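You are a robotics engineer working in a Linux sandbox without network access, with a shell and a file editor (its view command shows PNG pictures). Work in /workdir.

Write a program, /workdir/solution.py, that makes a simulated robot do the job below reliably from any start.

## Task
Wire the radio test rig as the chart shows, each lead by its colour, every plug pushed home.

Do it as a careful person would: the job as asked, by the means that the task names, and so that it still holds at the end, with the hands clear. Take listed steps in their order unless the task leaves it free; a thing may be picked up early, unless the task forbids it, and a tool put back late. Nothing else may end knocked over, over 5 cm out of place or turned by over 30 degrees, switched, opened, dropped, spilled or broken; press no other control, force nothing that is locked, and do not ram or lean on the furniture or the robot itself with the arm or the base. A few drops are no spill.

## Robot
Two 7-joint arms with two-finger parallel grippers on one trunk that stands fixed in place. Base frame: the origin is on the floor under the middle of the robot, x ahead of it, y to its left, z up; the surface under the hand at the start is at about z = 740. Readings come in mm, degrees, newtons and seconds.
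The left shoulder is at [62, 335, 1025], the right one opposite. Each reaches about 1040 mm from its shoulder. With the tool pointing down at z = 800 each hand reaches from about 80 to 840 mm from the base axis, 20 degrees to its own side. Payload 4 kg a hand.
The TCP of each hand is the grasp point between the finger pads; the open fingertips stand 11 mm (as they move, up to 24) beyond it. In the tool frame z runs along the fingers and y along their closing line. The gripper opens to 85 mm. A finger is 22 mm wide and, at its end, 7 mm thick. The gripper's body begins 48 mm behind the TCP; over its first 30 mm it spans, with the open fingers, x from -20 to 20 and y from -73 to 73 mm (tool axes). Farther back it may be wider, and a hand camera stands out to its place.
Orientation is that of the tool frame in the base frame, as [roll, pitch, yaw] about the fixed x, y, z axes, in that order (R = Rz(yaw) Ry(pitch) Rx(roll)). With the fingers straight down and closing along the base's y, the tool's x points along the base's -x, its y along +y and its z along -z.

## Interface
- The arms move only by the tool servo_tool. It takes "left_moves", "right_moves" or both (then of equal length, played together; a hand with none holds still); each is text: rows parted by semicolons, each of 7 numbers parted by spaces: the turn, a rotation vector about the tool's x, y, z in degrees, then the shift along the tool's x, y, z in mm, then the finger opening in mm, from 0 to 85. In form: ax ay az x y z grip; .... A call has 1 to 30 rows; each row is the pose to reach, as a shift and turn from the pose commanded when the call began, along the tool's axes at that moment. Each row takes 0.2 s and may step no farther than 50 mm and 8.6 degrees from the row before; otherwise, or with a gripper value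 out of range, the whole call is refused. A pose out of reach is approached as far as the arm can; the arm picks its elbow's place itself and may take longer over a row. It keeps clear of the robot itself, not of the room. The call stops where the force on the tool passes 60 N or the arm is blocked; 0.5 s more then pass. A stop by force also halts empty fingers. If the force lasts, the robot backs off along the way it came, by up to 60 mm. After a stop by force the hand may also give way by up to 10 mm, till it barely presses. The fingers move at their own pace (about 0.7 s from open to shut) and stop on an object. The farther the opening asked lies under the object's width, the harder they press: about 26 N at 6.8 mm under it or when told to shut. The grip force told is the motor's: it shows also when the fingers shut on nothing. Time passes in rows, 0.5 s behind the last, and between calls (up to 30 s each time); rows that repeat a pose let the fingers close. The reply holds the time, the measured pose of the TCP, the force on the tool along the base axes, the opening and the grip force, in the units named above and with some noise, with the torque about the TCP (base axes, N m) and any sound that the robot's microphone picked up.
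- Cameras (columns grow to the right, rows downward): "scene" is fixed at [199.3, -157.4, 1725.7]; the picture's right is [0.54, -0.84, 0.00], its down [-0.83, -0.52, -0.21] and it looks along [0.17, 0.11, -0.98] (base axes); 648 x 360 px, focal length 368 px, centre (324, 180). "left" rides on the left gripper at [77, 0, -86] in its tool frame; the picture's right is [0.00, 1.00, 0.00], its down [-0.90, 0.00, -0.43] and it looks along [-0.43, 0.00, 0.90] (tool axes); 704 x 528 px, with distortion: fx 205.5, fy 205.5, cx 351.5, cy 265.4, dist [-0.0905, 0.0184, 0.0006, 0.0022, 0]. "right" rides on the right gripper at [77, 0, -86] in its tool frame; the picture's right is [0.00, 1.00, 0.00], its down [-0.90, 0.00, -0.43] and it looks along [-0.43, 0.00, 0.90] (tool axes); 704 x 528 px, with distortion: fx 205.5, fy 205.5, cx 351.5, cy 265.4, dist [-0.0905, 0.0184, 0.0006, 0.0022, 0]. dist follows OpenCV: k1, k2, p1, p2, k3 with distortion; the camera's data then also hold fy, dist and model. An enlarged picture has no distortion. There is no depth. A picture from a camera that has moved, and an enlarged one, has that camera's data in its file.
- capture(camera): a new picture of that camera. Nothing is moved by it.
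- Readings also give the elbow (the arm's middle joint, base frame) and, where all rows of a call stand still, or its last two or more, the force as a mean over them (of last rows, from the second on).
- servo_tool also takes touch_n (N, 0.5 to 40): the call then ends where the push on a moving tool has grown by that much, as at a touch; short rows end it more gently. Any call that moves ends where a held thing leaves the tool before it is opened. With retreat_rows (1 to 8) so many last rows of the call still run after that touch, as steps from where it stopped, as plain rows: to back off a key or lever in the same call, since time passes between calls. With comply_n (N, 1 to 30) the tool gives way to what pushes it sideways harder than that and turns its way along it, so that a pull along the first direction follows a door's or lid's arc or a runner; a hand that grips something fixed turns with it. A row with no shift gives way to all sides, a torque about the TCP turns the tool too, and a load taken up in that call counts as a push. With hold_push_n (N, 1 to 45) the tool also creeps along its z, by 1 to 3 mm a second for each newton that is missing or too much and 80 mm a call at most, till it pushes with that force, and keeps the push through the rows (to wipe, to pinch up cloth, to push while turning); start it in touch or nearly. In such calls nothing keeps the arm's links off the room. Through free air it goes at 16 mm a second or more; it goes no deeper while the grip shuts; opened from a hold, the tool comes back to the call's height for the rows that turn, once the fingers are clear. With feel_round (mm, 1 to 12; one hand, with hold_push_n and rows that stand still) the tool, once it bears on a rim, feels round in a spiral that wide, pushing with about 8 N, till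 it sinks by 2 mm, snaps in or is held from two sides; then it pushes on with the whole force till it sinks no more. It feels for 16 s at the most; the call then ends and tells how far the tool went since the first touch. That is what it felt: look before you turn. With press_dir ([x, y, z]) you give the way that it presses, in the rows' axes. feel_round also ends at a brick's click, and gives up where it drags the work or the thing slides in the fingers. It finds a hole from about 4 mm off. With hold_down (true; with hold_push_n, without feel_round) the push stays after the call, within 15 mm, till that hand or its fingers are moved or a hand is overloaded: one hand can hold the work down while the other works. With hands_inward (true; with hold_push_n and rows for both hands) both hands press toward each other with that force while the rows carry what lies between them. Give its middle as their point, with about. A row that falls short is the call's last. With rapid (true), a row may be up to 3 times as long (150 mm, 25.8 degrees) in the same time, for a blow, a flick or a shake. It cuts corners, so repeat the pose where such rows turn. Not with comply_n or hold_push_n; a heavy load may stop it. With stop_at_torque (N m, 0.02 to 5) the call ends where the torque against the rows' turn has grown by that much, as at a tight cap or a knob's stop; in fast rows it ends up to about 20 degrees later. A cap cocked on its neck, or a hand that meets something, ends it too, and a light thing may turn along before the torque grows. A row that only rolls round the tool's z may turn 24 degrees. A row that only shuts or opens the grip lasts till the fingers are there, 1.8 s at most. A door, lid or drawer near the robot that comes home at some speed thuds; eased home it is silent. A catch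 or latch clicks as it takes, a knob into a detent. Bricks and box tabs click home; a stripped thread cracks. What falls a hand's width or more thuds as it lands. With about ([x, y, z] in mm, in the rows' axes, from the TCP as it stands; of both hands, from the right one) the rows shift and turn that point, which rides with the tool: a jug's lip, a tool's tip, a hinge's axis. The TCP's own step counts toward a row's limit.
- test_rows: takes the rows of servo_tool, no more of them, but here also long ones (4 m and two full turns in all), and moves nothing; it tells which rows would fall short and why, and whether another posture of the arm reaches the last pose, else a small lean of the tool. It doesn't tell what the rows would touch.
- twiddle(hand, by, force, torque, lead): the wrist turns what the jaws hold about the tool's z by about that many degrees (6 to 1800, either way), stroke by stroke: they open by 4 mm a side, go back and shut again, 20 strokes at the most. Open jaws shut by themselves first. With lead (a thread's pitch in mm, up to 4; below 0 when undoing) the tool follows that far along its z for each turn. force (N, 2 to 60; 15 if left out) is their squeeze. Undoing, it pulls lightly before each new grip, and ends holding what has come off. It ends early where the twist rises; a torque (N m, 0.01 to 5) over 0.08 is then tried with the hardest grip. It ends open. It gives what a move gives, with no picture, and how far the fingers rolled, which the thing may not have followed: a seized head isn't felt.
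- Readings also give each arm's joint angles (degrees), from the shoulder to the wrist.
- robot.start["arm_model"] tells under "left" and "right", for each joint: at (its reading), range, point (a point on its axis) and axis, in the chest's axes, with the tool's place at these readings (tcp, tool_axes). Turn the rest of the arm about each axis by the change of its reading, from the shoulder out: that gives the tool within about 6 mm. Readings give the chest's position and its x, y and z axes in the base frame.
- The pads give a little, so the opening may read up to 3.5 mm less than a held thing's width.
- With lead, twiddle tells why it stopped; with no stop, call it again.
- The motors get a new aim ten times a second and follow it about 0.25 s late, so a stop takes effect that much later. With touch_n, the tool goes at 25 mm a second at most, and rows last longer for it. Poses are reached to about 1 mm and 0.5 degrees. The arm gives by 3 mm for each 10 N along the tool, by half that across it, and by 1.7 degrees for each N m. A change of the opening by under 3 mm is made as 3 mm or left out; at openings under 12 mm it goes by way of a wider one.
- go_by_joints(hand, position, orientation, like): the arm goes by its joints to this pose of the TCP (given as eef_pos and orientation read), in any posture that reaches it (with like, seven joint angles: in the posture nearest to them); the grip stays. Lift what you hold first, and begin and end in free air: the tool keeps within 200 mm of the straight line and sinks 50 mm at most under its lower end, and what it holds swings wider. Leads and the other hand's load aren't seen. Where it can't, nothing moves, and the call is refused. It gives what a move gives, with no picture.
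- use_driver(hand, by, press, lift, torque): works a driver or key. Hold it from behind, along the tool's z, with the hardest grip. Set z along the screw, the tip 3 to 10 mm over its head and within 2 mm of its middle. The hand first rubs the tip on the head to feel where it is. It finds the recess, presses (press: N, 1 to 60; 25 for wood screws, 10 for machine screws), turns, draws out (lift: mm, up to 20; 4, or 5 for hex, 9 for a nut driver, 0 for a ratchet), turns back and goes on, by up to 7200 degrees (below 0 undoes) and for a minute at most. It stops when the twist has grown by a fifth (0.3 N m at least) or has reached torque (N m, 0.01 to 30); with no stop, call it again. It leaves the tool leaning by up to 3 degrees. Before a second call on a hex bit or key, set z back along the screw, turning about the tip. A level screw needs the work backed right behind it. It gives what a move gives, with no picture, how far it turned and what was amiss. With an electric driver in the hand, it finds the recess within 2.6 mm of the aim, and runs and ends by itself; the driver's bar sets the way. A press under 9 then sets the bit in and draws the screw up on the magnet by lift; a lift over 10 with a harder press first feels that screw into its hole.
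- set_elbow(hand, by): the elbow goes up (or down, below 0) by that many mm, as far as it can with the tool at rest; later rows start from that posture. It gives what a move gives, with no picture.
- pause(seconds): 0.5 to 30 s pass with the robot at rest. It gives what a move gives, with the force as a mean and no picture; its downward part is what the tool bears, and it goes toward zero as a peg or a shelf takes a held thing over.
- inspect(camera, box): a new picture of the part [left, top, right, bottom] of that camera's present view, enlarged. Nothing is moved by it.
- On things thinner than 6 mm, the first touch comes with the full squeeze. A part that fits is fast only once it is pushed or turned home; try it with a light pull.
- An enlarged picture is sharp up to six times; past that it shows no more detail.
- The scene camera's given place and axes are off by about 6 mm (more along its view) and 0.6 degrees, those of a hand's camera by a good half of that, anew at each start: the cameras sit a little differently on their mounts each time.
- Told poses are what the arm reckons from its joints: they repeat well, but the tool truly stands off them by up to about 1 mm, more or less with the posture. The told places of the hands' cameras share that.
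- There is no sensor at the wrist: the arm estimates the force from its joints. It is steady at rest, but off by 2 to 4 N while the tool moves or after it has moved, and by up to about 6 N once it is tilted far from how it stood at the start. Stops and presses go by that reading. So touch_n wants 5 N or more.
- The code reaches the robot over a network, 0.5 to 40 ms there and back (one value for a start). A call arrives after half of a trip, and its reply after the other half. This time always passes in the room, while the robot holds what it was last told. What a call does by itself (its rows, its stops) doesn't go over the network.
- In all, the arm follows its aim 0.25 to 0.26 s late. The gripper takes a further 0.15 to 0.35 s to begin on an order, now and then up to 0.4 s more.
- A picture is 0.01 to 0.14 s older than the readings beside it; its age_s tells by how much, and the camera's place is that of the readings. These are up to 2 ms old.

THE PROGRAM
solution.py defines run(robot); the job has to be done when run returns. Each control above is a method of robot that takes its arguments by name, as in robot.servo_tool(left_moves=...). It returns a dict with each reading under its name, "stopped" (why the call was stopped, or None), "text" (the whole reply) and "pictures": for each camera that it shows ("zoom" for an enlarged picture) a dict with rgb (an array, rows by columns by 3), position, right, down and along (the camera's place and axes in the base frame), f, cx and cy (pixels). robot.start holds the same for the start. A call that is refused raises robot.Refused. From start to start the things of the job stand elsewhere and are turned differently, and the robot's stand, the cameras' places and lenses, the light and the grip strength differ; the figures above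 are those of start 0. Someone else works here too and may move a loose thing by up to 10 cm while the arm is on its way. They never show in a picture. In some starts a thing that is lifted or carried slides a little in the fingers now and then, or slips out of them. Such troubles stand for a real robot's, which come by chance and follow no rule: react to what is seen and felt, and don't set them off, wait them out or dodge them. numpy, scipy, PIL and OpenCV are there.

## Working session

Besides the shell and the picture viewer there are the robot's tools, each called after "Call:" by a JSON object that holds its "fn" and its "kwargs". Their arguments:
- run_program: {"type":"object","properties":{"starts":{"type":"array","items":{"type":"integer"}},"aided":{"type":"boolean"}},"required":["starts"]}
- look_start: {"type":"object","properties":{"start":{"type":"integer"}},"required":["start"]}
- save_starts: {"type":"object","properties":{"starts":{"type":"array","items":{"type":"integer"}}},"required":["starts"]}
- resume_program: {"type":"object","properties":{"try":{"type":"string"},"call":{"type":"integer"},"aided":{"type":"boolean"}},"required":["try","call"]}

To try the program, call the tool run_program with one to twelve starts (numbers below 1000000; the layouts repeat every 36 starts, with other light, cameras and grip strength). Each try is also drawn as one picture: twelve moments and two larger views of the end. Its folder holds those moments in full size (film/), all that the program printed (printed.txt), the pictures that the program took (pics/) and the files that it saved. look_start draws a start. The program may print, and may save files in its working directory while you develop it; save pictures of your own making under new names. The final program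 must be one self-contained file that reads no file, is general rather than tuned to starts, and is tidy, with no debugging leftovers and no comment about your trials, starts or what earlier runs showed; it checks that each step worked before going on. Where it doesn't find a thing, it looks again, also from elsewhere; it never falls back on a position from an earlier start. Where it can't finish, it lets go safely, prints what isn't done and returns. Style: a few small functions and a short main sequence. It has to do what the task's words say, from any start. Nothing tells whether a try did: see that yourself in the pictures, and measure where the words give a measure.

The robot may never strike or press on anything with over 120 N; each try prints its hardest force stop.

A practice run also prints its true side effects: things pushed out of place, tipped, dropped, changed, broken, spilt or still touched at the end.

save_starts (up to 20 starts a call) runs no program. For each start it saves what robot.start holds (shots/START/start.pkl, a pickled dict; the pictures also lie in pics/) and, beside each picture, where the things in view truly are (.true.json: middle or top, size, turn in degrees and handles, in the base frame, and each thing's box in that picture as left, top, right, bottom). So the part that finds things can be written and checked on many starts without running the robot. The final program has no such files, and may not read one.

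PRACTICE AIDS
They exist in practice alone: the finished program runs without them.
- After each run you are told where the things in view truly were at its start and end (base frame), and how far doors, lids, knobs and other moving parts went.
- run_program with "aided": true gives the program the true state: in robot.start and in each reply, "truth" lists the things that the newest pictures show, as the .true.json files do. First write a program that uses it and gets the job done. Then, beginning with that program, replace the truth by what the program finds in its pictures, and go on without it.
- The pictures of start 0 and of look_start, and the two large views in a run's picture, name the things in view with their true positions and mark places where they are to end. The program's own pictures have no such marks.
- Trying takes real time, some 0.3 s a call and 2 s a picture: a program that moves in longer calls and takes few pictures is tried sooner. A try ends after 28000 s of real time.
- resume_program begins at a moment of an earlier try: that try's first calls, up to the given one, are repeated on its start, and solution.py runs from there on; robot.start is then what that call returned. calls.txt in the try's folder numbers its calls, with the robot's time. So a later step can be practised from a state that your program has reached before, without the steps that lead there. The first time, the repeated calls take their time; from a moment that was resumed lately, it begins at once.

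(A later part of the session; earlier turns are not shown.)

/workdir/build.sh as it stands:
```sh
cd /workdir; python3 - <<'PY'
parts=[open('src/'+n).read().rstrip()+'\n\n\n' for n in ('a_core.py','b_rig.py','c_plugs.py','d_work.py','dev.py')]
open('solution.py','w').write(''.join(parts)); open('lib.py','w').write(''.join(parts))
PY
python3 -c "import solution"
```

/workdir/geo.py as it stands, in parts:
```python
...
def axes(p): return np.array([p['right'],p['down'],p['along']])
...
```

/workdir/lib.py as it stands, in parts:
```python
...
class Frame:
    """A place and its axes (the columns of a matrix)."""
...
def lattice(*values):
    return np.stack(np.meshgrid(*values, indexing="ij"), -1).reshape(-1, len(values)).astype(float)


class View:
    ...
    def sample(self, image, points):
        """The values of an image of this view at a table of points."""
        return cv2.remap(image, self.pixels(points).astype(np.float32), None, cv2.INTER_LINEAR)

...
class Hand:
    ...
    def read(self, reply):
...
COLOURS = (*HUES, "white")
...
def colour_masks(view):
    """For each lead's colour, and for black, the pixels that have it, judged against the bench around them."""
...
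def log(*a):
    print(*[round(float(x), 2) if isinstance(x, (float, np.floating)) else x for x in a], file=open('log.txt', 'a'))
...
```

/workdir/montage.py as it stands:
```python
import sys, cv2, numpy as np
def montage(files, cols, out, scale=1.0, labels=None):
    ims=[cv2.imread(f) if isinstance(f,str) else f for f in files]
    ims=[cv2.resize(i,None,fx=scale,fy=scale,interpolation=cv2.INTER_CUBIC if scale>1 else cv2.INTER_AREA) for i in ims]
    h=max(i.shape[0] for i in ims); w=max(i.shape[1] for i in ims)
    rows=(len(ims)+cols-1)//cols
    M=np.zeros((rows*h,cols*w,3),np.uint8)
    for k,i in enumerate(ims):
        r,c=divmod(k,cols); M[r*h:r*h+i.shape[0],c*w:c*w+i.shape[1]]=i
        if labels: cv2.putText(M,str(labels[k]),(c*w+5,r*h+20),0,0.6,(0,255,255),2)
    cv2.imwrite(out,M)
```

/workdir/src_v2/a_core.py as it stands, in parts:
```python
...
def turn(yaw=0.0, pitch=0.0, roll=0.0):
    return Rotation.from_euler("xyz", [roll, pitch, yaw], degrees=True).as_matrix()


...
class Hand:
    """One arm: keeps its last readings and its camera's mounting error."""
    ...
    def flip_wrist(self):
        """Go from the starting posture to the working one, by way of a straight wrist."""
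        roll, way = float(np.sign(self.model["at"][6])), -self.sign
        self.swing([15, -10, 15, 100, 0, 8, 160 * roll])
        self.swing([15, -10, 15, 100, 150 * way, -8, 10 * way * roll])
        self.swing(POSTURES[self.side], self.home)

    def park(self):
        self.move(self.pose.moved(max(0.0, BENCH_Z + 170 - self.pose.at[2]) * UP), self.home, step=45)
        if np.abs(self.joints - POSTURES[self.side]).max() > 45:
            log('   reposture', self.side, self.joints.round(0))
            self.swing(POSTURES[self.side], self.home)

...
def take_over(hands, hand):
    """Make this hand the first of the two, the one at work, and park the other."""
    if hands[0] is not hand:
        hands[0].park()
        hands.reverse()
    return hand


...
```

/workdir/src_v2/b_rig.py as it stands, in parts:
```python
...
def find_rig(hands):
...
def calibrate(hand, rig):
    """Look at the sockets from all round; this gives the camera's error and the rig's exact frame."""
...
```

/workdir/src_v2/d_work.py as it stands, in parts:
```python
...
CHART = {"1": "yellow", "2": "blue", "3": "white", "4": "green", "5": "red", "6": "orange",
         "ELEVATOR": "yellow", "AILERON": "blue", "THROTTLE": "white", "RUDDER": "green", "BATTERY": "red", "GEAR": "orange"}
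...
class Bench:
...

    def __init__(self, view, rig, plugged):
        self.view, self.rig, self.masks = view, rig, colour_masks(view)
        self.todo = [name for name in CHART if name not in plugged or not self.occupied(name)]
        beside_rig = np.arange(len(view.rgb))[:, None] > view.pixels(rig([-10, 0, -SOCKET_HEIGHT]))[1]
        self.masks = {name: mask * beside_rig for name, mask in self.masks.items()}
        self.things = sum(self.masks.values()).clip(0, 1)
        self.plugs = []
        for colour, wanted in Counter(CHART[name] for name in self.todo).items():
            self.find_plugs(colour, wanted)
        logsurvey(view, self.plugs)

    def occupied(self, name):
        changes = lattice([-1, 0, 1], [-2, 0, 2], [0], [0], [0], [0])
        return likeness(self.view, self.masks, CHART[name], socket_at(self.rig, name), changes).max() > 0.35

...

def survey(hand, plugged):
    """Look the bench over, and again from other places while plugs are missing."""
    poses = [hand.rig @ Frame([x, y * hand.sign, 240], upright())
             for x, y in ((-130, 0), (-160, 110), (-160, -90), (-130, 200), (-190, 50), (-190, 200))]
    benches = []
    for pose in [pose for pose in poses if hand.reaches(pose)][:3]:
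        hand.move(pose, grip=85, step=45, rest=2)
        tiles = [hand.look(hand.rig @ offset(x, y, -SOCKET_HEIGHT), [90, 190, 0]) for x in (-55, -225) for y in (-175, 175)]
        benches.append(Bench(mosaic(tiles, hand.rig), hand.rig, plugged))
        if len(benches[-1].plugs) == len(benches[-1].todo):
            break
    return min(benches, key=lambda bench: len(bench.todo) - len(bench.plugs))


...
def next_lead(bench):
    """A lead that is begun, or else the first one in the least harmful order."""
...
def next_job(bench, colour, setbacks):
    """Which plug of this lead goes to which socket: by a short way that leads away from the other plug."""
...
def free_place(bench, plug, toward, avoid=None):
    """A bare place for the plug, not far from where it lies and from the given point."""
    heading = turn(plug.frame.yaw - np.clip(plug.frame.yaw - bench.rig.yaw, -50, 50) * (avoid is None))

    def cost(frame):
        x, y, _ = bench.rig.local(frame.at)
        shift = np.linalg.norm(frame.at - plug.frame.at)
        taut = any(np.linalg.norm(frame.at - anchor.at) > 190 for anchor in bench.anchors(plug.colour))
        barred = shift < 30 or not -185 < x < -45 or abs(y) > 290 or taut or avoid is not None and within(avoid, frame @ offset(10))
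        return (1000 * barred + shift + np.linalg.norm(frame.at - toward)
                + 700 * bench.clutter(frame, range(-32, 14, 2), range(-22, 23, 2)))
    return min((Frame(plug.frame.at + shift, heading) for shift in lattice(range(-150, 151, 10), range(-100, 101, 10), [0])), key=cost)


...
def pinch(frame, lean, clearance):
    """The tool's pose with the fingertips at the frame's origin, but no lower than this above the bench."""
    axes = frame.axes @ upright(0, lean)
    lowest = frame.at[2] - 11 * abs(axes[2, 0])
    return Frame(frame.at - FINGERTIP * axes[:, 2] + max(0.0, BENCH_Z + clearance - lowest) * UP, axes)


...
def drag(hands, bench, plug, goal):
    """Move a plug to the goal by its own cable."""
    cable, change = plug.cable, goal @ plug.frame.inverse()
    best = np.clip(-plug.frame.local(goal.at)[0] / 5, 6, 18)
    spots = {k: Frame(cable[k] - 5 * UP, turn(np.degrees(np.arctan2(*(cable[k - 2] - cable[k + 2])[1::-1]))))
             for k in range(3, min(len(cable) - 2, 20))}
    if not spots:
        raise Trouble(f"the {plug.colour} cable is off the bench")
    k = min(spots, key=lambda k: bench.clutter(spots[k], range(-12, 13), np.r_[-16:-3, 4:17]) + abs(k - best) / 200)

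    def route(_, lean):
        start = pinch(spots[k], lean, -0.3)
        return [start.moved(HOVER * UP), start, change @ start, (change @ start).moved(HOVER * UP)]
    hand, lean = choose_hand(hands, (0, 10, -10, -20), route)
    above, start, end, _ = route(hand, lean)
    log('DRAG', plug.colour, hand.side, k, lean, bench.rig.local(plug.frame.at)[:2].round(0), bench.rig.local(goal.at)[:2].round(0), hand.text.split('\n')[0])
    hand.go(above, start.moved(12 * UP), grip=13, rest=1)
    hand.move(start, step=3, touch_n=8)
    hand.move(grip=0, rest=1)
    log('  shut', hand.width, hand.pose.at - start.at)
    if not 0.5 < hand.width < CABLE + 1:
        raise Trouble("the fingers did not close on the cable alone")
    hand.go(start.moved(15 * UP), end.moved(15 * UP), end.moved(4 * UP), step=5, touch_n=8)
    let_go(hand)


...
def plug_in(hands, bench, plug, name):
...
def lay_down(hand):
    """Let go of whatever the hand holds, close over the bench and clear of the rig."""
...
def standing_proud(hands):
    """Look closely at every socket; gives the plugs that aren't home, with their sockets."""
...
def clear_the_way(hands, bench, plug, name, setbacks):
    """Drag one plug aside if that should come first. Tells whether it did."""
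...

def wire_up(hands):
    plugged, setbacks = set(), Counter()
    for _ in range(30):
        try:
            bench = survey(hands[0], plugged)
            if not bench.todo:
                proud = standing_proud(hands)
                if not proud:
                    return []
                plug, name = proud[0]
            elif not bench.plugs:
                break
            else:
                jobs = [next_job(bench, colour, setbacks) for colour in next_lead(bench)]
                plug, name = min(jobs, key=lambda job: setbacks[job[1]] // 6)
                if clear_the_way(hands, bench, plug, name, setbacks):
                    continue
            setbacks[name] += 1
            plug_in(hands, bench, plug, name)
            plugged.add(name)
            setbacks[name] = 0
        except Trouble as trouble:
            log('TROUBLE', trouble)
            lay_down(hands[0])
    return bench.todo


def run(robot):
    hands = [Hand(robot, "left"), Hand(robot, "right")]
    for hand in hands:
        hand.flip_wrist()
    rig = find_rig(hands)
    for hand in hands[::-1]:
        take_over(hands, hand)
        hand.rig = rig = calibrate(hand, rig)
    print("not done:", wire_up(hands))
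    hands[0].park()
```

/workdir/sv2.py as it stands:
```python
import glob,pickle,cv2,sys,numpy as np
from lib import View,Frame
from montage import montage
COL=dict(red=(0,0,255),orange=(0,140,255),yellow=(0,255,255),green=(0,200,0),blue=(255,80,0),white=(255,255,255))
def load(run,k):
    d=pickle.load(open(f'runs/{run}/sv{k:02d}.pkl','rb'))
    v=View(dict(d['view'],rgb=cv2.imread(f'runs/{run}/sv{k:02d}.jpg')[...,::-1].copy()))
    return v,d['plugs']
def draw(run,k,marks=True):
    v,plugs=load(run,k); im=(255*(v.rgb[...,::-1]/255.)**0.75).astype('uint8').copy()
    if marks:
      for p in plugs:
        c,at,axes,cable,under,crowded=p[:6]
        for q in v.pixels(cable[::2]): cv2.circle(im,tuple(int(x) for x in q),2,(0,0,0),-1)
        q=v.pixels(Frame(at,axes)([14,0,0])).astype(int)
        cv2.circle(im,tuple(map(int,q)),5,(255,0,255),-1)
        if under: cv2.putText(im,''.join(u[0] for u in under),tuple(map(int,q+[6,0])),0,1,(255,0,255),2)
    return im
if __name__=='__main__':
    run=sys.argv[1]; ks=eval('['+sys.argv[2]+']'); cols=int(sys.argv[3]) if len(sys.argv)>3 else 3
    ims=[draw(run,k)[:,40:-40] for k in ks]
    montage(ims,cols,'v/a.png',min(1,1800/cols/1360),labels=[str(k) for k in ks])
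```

View /workdir/v/a.png

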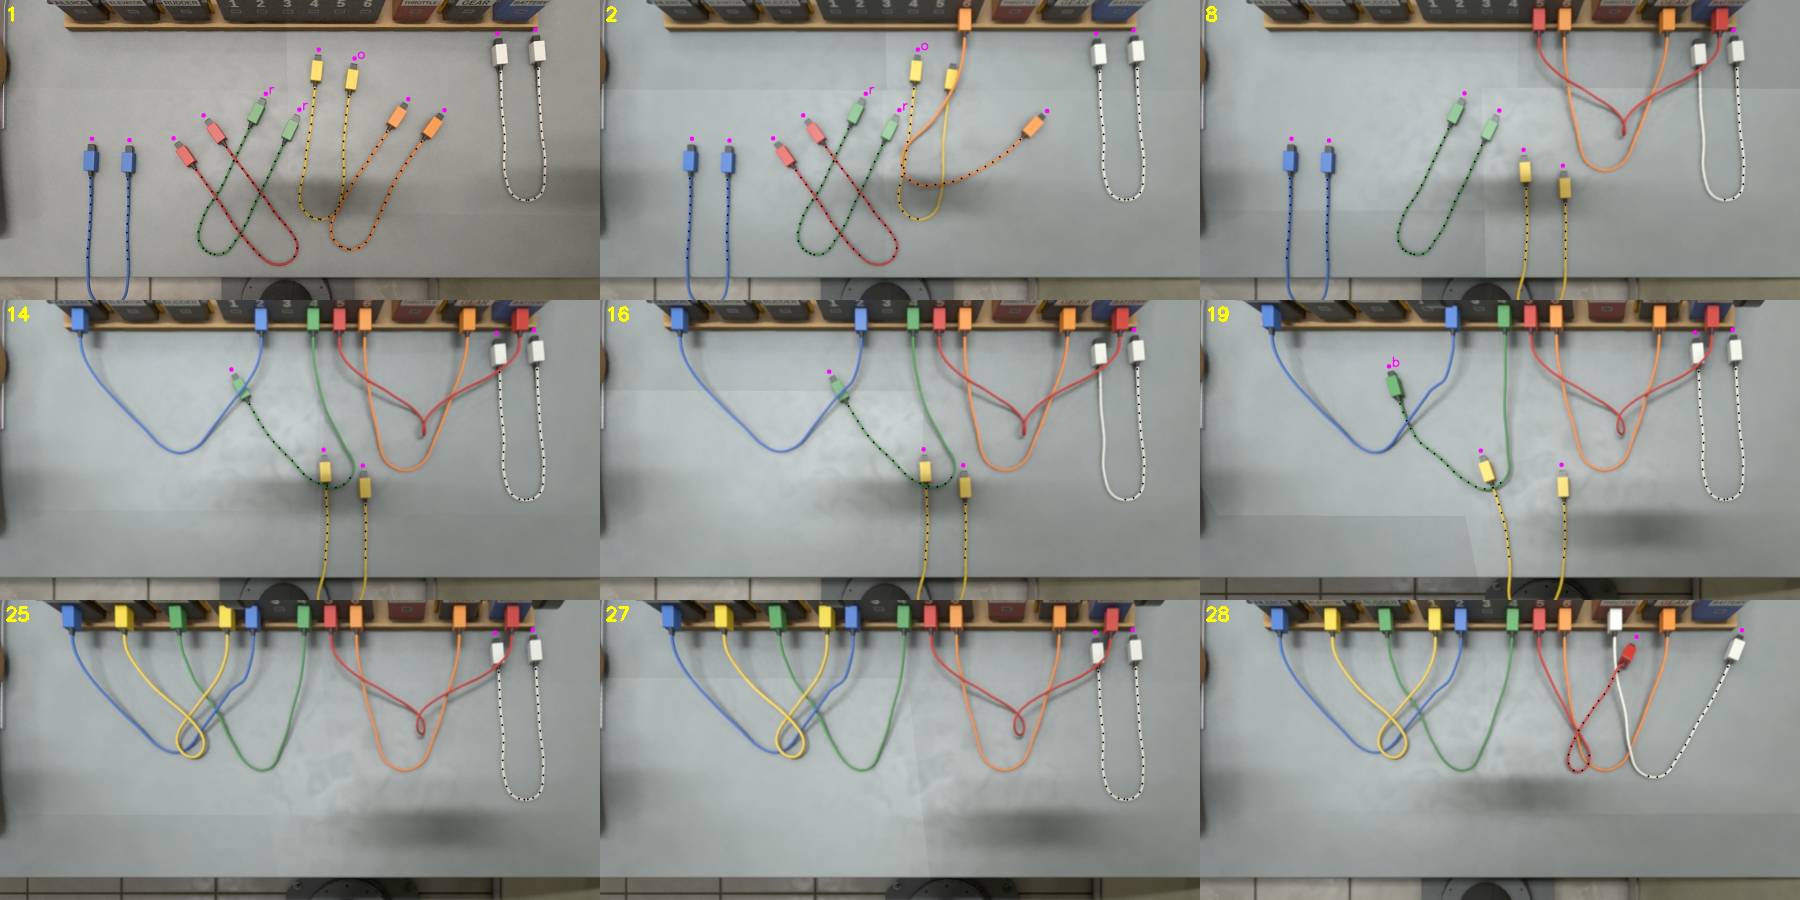

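```bash
cd /workdir && cat > t_clut.py <<'EOF'
import glob,pickle,re,sys,numpy as np,cv2
from lib import *
from sv2 import load
rows=[]
for run in sorted(glob.glob('runs/01[67]_start*')):
    txt=open(run+'/log.txt').read()
    blocks=re.split(r'^survey (\d+)$',txt,flags=re.M)
    for k,blk in zip(blocks[1::2],blocks[2::2]):
        m=re.search(r'PLAN (\w+) (\w+)',blk)
        if not m: continue
        fs=glob.glob(f'{run}/close{int(k):02d}_*.pkl')
        if not fs: continue
        d=pickle.load(open(fs[0],'rb'))
        fr_=Frame(*d['plug'])
        v,plugs=load(run[5:],int(k))
        masks=colour_masks(v)
        other=sum(masks[c] for c in COLOURS if c!=m[1]).clip(0,1)
        allm=sum(masks[c] for c in COLOURS).clip(0,1)
        a=v.sample(other,fr_(lattice(range(-26,-1),np.r_[-16:17],[0]))[None]).mean()
        b=v.sample(allm,fr_(lattice(range(-26,-1),np.r_[-17:-10,11:18],[0]))[None]).mean()
        t=re.search(r'TROUBLE (.*)',blk)
        rows.append((max(a,b),a,b,run[5:],k,m[1],m[2],t[1] if t else '', 'pop' in blk))
for r in sorted(rows,reverse=True):
    if r[0]>0.005 or r[7] or r[8]: print(f'{r[1]:.3f} {r[2]:.3f}',*r[3:])
print(len(rows))
EOF
python3 t_clut.py
```

```text
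0.312 0.549 017_start13 15 green 4  True
0.376 0.178 017_start11 10 yellow ELEVATOR  False
0.294 0.228 017_start12 14 white THROTTLE  False
0.264 0.098 017_start10 5 yellow ELEVATOR  False
0.106 0.258 017_start21 8 yellow 1 the fingers met something beside the plug False
0.101 0.252 017_start21 9 yellow ELEVATOR the fingers met something beside the plug True
0.089 0.245 017_start35 29 white 3  False
0.239 0.000 017_start10 4 yellow 1  False
0.110 0.232 017_start21 7 yellow 1 the fingers met something beside the plug False
0.231 0.000 017_start33 8 orange 6  False
0.073 0.211 017_start5 13 red BATTERY  False
0.209 0.167 017_start35 27 white THROTTLE  True
0.204 0.164 017_start35 25 white THROTTLE the fingers met something beside the plug False
0.200 0.170 017_start35 21 yellow 1  False
0.066 0.192 017_start12 8 red BATTERY  False
0.171 0.166 017_start35 15 green RUDDER the fingers met something beside the plug False
0.168 0.161 017_start35 14 green RUDDER the fingers met something beside the plug False
0.155 0.116 017_start33 10 red BATTERY  False
0.046 0.146 017_start13 4 yellow 1  False
0.083 0.144 017_start35 28 red BATTERY  False
0.072 0.139 017_start33 6 white 3  False
0.135 0.083 017_start21 16 white 3  False
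0.125 0.046 017_start21 13 yellow ELEVATOR  False
0.100 0.102 017_start10 9 red BATTERY  False
0.091 0.094 017_start0 5 red 5  False
0.061 0.094 017_start21 17 orange 6  False
0.077 0.008 017_start0 6 red BATTERY  False
0.077 0.019 017_start33 5 white THROTTLE  False
0.034 0.066 017_start10 11 blue 2  False
0.016 0.048 017_start21 18 orange GEAR  False
0.000 0.041 017_start35 9 blue AILERON  False
0.010 0.034 017_start5 12 red 5  False
0.032 0.000 017_start13 6 orange GEAR  False
0.008 0.027 017_start21 15 white THROTTLE  False
0.026 0.000 017_start35 23 yellow ELEVATOR  False
0.000 0.015 017_start12 1 green 4  False
0.013 0.002 017_start33 9 red 5  False
0.002 0.011 017_start21 20 red BATTERY  False
0.001 0.010 017_start13 10 white 3  False
0.008 0.000 017_start0 1 yellow 1  False
0.007 0.006 017_start5 6 yellow 1  False
117
```

```bash
cd /workdir && grep -h "  socket" runs/017_start*/log.txt | awk '{print $2}' | sort -n | uniq -c | head -12; grep -h "  socket" runs/017_start*/log.txt | wc -l; ls runs/017_start0; cat runs/017_start0/calls.txt | tail -3; grep -h "  held" runs/017_start*/log.txt | awk '{print $2}' | sort -n | uniq -c | head -8;  grep -h "  grip" runs/017_start*/log.txt | awk '{print $2}' | sort -n | uniq -c; grep -h "  shut" runs/017_start*/log.txt | awk '{print $2}' | sort -n | uniq -c
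```

```text
      1 0.83
      5 0.88
     10 0.89
     14 0.9
     27 0.91
     26 0.92
     18 0.93
     10 0.94
      1 0.95
112
calls.txt
close01_2.pkl
close02_3.pkl
close03_4.pkl
close04_5.pkl
close05_6.pkl
close06_7.pkl
close07_8.pkl
close08_9.pkl
close09_10.pkl
close10_11.pkl
close11_12.pkl
close12_13.pkl
film
film.png
log.txt
pics
printed.txt
solution.py
sv01.jpg
sv01.pkl
sv02.jpg
sv02.pkl
sv03.jpg
sv03.pkl
sv04.jpg
sv04.pkl
sv05.jpg
sv05.pkl
sv06.jpg
sv06.pkl
sv07.jpg
sv07.pkl
sv08.jpg
sv08.pkl
sv09.jpg
sv09.pkl
sv10.jpg
sv10.pkl
sv11.jpg
sv11.pkl
sv12.jpg
sv12.pkl
sv13.jpg
sv13.pkl
318 388.8 s servo_tool
319 388.8 s inspect
320 390.8 s servo_tool
      1 0.41
      2 0.42
      1 0.43
      3 0.44
      8 0.45
      6 0.46
     10 0.47
     15 0.48
     24 11.9
     62 12.0
     25 12.1
      1 0.5
      1 0.8
      2 1.2
      3 1.5
      6 1.6
      3 2.0
```

```bash
cd /workdir && ls shots | head -50 | tr '\n' ' '; python3 - <<'EOF'
import json,glob
f=sorted(glob.glob('shots/0/pics/*scene*.true.json')+glob.glob('shots/0/*scene*.true.json'))
print(f)
d=json.load(open(f[0]))
for t in (d if isinstance(d,list) else d.get('things',d)):
    print({k:v for k,v in t.items() if k!='box'})
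EOF
```

```text
0 1 10 11 12 13 14 15 16 17 18 19 2 20 21 22 23 24 25 26 27 28 29 3 30 31 32 33 34 35 4 5 6 7 8 9 ['shots/0/pics/000_scene.true.json']
{'name': 'yellow lead', 'centre': [389.0, -154.0, 742.0], 'corners': [[327.0, -150.0, 741.0], [333.0, -183.0, 741.0], [469.0, -158.0, 744.0], [460.0, -117.0, 744.0]], 'top_z': 744.0}
{'name': 'yellow plug', 'centre': [479.0, -112.0, 744.0], 'size': [12.0, 9.0, 30.0], 'yaw': -77.0, 'tilt': 90, 'foot_top_z': [740.0, 749.0]}
{'name': 'yellow plug', 'centre': [489.0, -153.0, 744.0], 'size': [12.0, 9.0, 30.0], 'yaw': -77.0, 'tilt': 90, 'foot_top_z': [740.0, 749.0]}
{'name': 'blue lead', 'centre': [341.0, 141.0, 742.0], 'corners': [[276.0, 131.0, 741.0], [418.0, 115.0, 744.0], [420.0, 157.0, 744.0], [277.0, 157.0, 741.0]], 'top_z': 744.0}
{'name': 'blue plug', 'centre': [440.0, 156.0, 744.0], 'size': [12.0, 9.0, 30.0], 'yaw': -94.0, 'tilt': 90, 'foot_top_z': [740.0, 749.0]}
{'name': 'blue plug', 'centre': [438.0, 114.0, 744.0], 'size': [12.0, 9.0, 30.0], 'yaw': -94.0, 'tilt': 90, 'foot_top_z': [740.0, 749.0]}
{'name': 'white lead', 'centre': [328.0, -333.0, 742.0], 'corners': [[265.0, -322.0, 741.0], [266.0, -353.0, 741.0], [408.0, -347.0, 744.0], [404.0, -306.0, 744.0]], 'top_z': 744.0}
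{'name': 'white plug', 'centre': [424.0, -304.0, 744.0], 'size': [12.0, 9.0, 30.0], 'yaw': -85.0, 'tilt': 90, 'foot_top_z': [740.0, 749.0]}
{'name': 'white plug', 'centre': [428.0, -346.0, 744.0], 'size': [12.0, 9.0, 30.0], 'yaw': -85.0, 'tilt': 90, 'foot_top_z': [740.0, 749.0]}
{'name': 'green lead', 'centre': [331.0, -77.0, 742.0], 'corners': [[267.0, -64.0, 744.0], [267.0, -93.0, 742.0], [412.0, -96.0, 744.0], [405.0, -55.0, 744.0]], 'top_z': 744.0}
{'name': 'green plug', 'centre': [425.0, -51.0, 744.0], 'size': [12.0, 9.0, 30.0], 'yaw': -80.0, 'tilt': 90, 'foot_top_z': [740.0, 749.0]}
{'name': 'green plug', 'centre': [432.0, -93.0, 744.0], 'size': [12.0, 9.0, 30.0], 'yaw': -80.0, 'tilt': 90, 'foot_top_z': [740.0, 749.0]}
{'name': 'red lead', 'centre': [261.0, -80.0, 742.0], 'corners': [[198.0, -95.0, 740.0], [338.0, -105.0, 744.0], [340.0, -63.0, 744.0], [199.0, -64.0, 740.0]], 'top_z': 744.0}
{'name': 'red plug', 'centre': [360.0, -64.0, 744.0], 'size': [12.0, 9.0, 30.0], 'yaw': -93.0, 'tilt': 90, 'foot_top_z': [740.0, 749.0]}
{'name': 'red plug', 'centre': [358.0, -106.0, 744.0], 'size': [12.0, 9.0, 30.0], 'yaw': -93.0, 'tilt': 90, 'foot_top_z': [740.0, 749.0]}
{'name': 'orange lead', 'centre': [319.0, -182.0, 743.0], 'corners': [[257.0, -171.0, 741.0], [381.0, -232.0, 744.0], [399.0, -193.0, 745.0], [273.0, -142.0, 742.0]], 'top_z': 745.0}
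```

```bash
cd /workdir && python3 - <<'EOF'
p='src/d_work.py'; s=open(p).read()
old=s[s.index("def wire_up("):]
new='''def wire_up(hands):
    """Plug in lead after lead until all are seen to be home. Gives the sockets where that isn't so."""
    plugged, tried, todo = set(), [], list(CHART)
    for _ in range(40):
        try:
            bench = survey(hands[0], plugged)
            jobs = [next_job(bench, colour, tried) for colour in next_lead(bench)] if bench.todo else standing_proud(hands)
            todo = bench.todo or [name for _, name in jobs]
            jobs = [job for job in jobs if tries(tried, job[0]) < (6 if bench.todo else 2)]
            if not jobs:
                break
            plug, name = min(jobs, key=lambda job: tries(tried, job[0]) // 3)
            aside = bench.todo and clear_the_way(bench, plug, name, tried)
            tried.append(aside[0] if aside else plug)
            if aside:
                drag(hands, bench, *aside)
            else:
                plug_in(hands, bench, plug, name)
                plugged.add(name)
        except (Trouble, hands[0].robot.Refused) as trouble:
            log('TROUBLE', trouble)
            lay_down(hands[0])
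    return todo


def run(robot):
    hands = [Hand(robot, "left"), Hand(robot, "right")]
    try:
        for hand in hands:
            hand.flip_wrist()
        rig = find_rig(hands)
        for hand in hands[::-1]:
            hand.rig = rig = calibrate(take_over(hands, hand), rig)
        todo = wire_up(hands)
        print("Not plugged in: " + ", ".join(todo) if todo else "All twelve plugs are home.")
        hands[0].park()
    except (Trouble, robot.Refused) as trouble:
        print("The wiring is not finished:", trouble)
'''
s=s.replace(old,new)
s=s.replace('''    def __init__(self, view, rig, todo):
        self.view, self.rig, self.masks = view, rig, colour_masks(view)
        self.todo = [name for name in CHART if name in todo or not self.occupied(name)]''','''    def __init__(self, view, rig, plugged):
        self.view, self.rig, self.masks = view, rig, colour_masks(view)
        self.todo = [name for name in CHART if name not in plugged or not self.occupied(name)]''')
s=s.replace("def survey(hand, todo):","def survey(hand, plugged):").replace("hand.rig), hand.rig, todo))","hand.rig), hand.rig, plugged))")
# drag: the jaws may take the cable either way round
s=s.replace('''    def route(_, lean):
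        start = pinch(spots[k], lean, -0.3)
''','''    backward = spots[k].axes[0, 0] + (change @ spots[k]).axes[0, 0] < 0

    def route(_, lean):
        start = pinch(spots[k] @ Frame([0, 0, 0], turn(180 * backward)), lean, -0.3)
''').replace("abs(k - best) / 200)\n\n    backward","abs(k - best) / 200)\n    backward")
s=s.replace("np.clip(plug.frame.yaw - bench.rig.yaw, -50, 50)","np.clip(plug.frame.yaw - bench.rig.yaw, -60, 60)")
open(p,'w').write(s)
EOF
sh build.sh; grep -n -B3 -A8 "backward =" src/d_work.py
```

```text
191-    if not spots:
192-        raise Trouble(f"the {plug.colour} cable is off the bench")
193-    k = min(spots, key=lambda k: bench.clutter(spots[k], range(-12, 13), np.r_[-16:-3, 4:17]) + abs(k - best) / 200)
194:    backward = spots[k].axes[0, 0] + (change @ spots[k]).axes[0, 0] < 0
195-
196-    def route(_, lean):
197-        start = pinch(spots[k] @ Frame([0, 0, 0], turn(180 * backward)), lean, -0.3)
198-        return [start.moved(HOVER * UP), start, change @ start, (change @ start).moved(HOVER * UP)]
199-    hand, lean = choose_hand(hands, (0, 10, -10, -20), route)
200-    above, start, end, _ = route(hand, lean)
201-    log('DRAG', plug.colour, hand.side, k, lean, bench.rig.local(plug.frame.at)[:2].round(0), bench.rig.local(goal.at)[:2].round(0), hand.text.split('\n')[0])
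202-    hand.go(above, start.moved(12 * UP), grip=13, rest=1)
```

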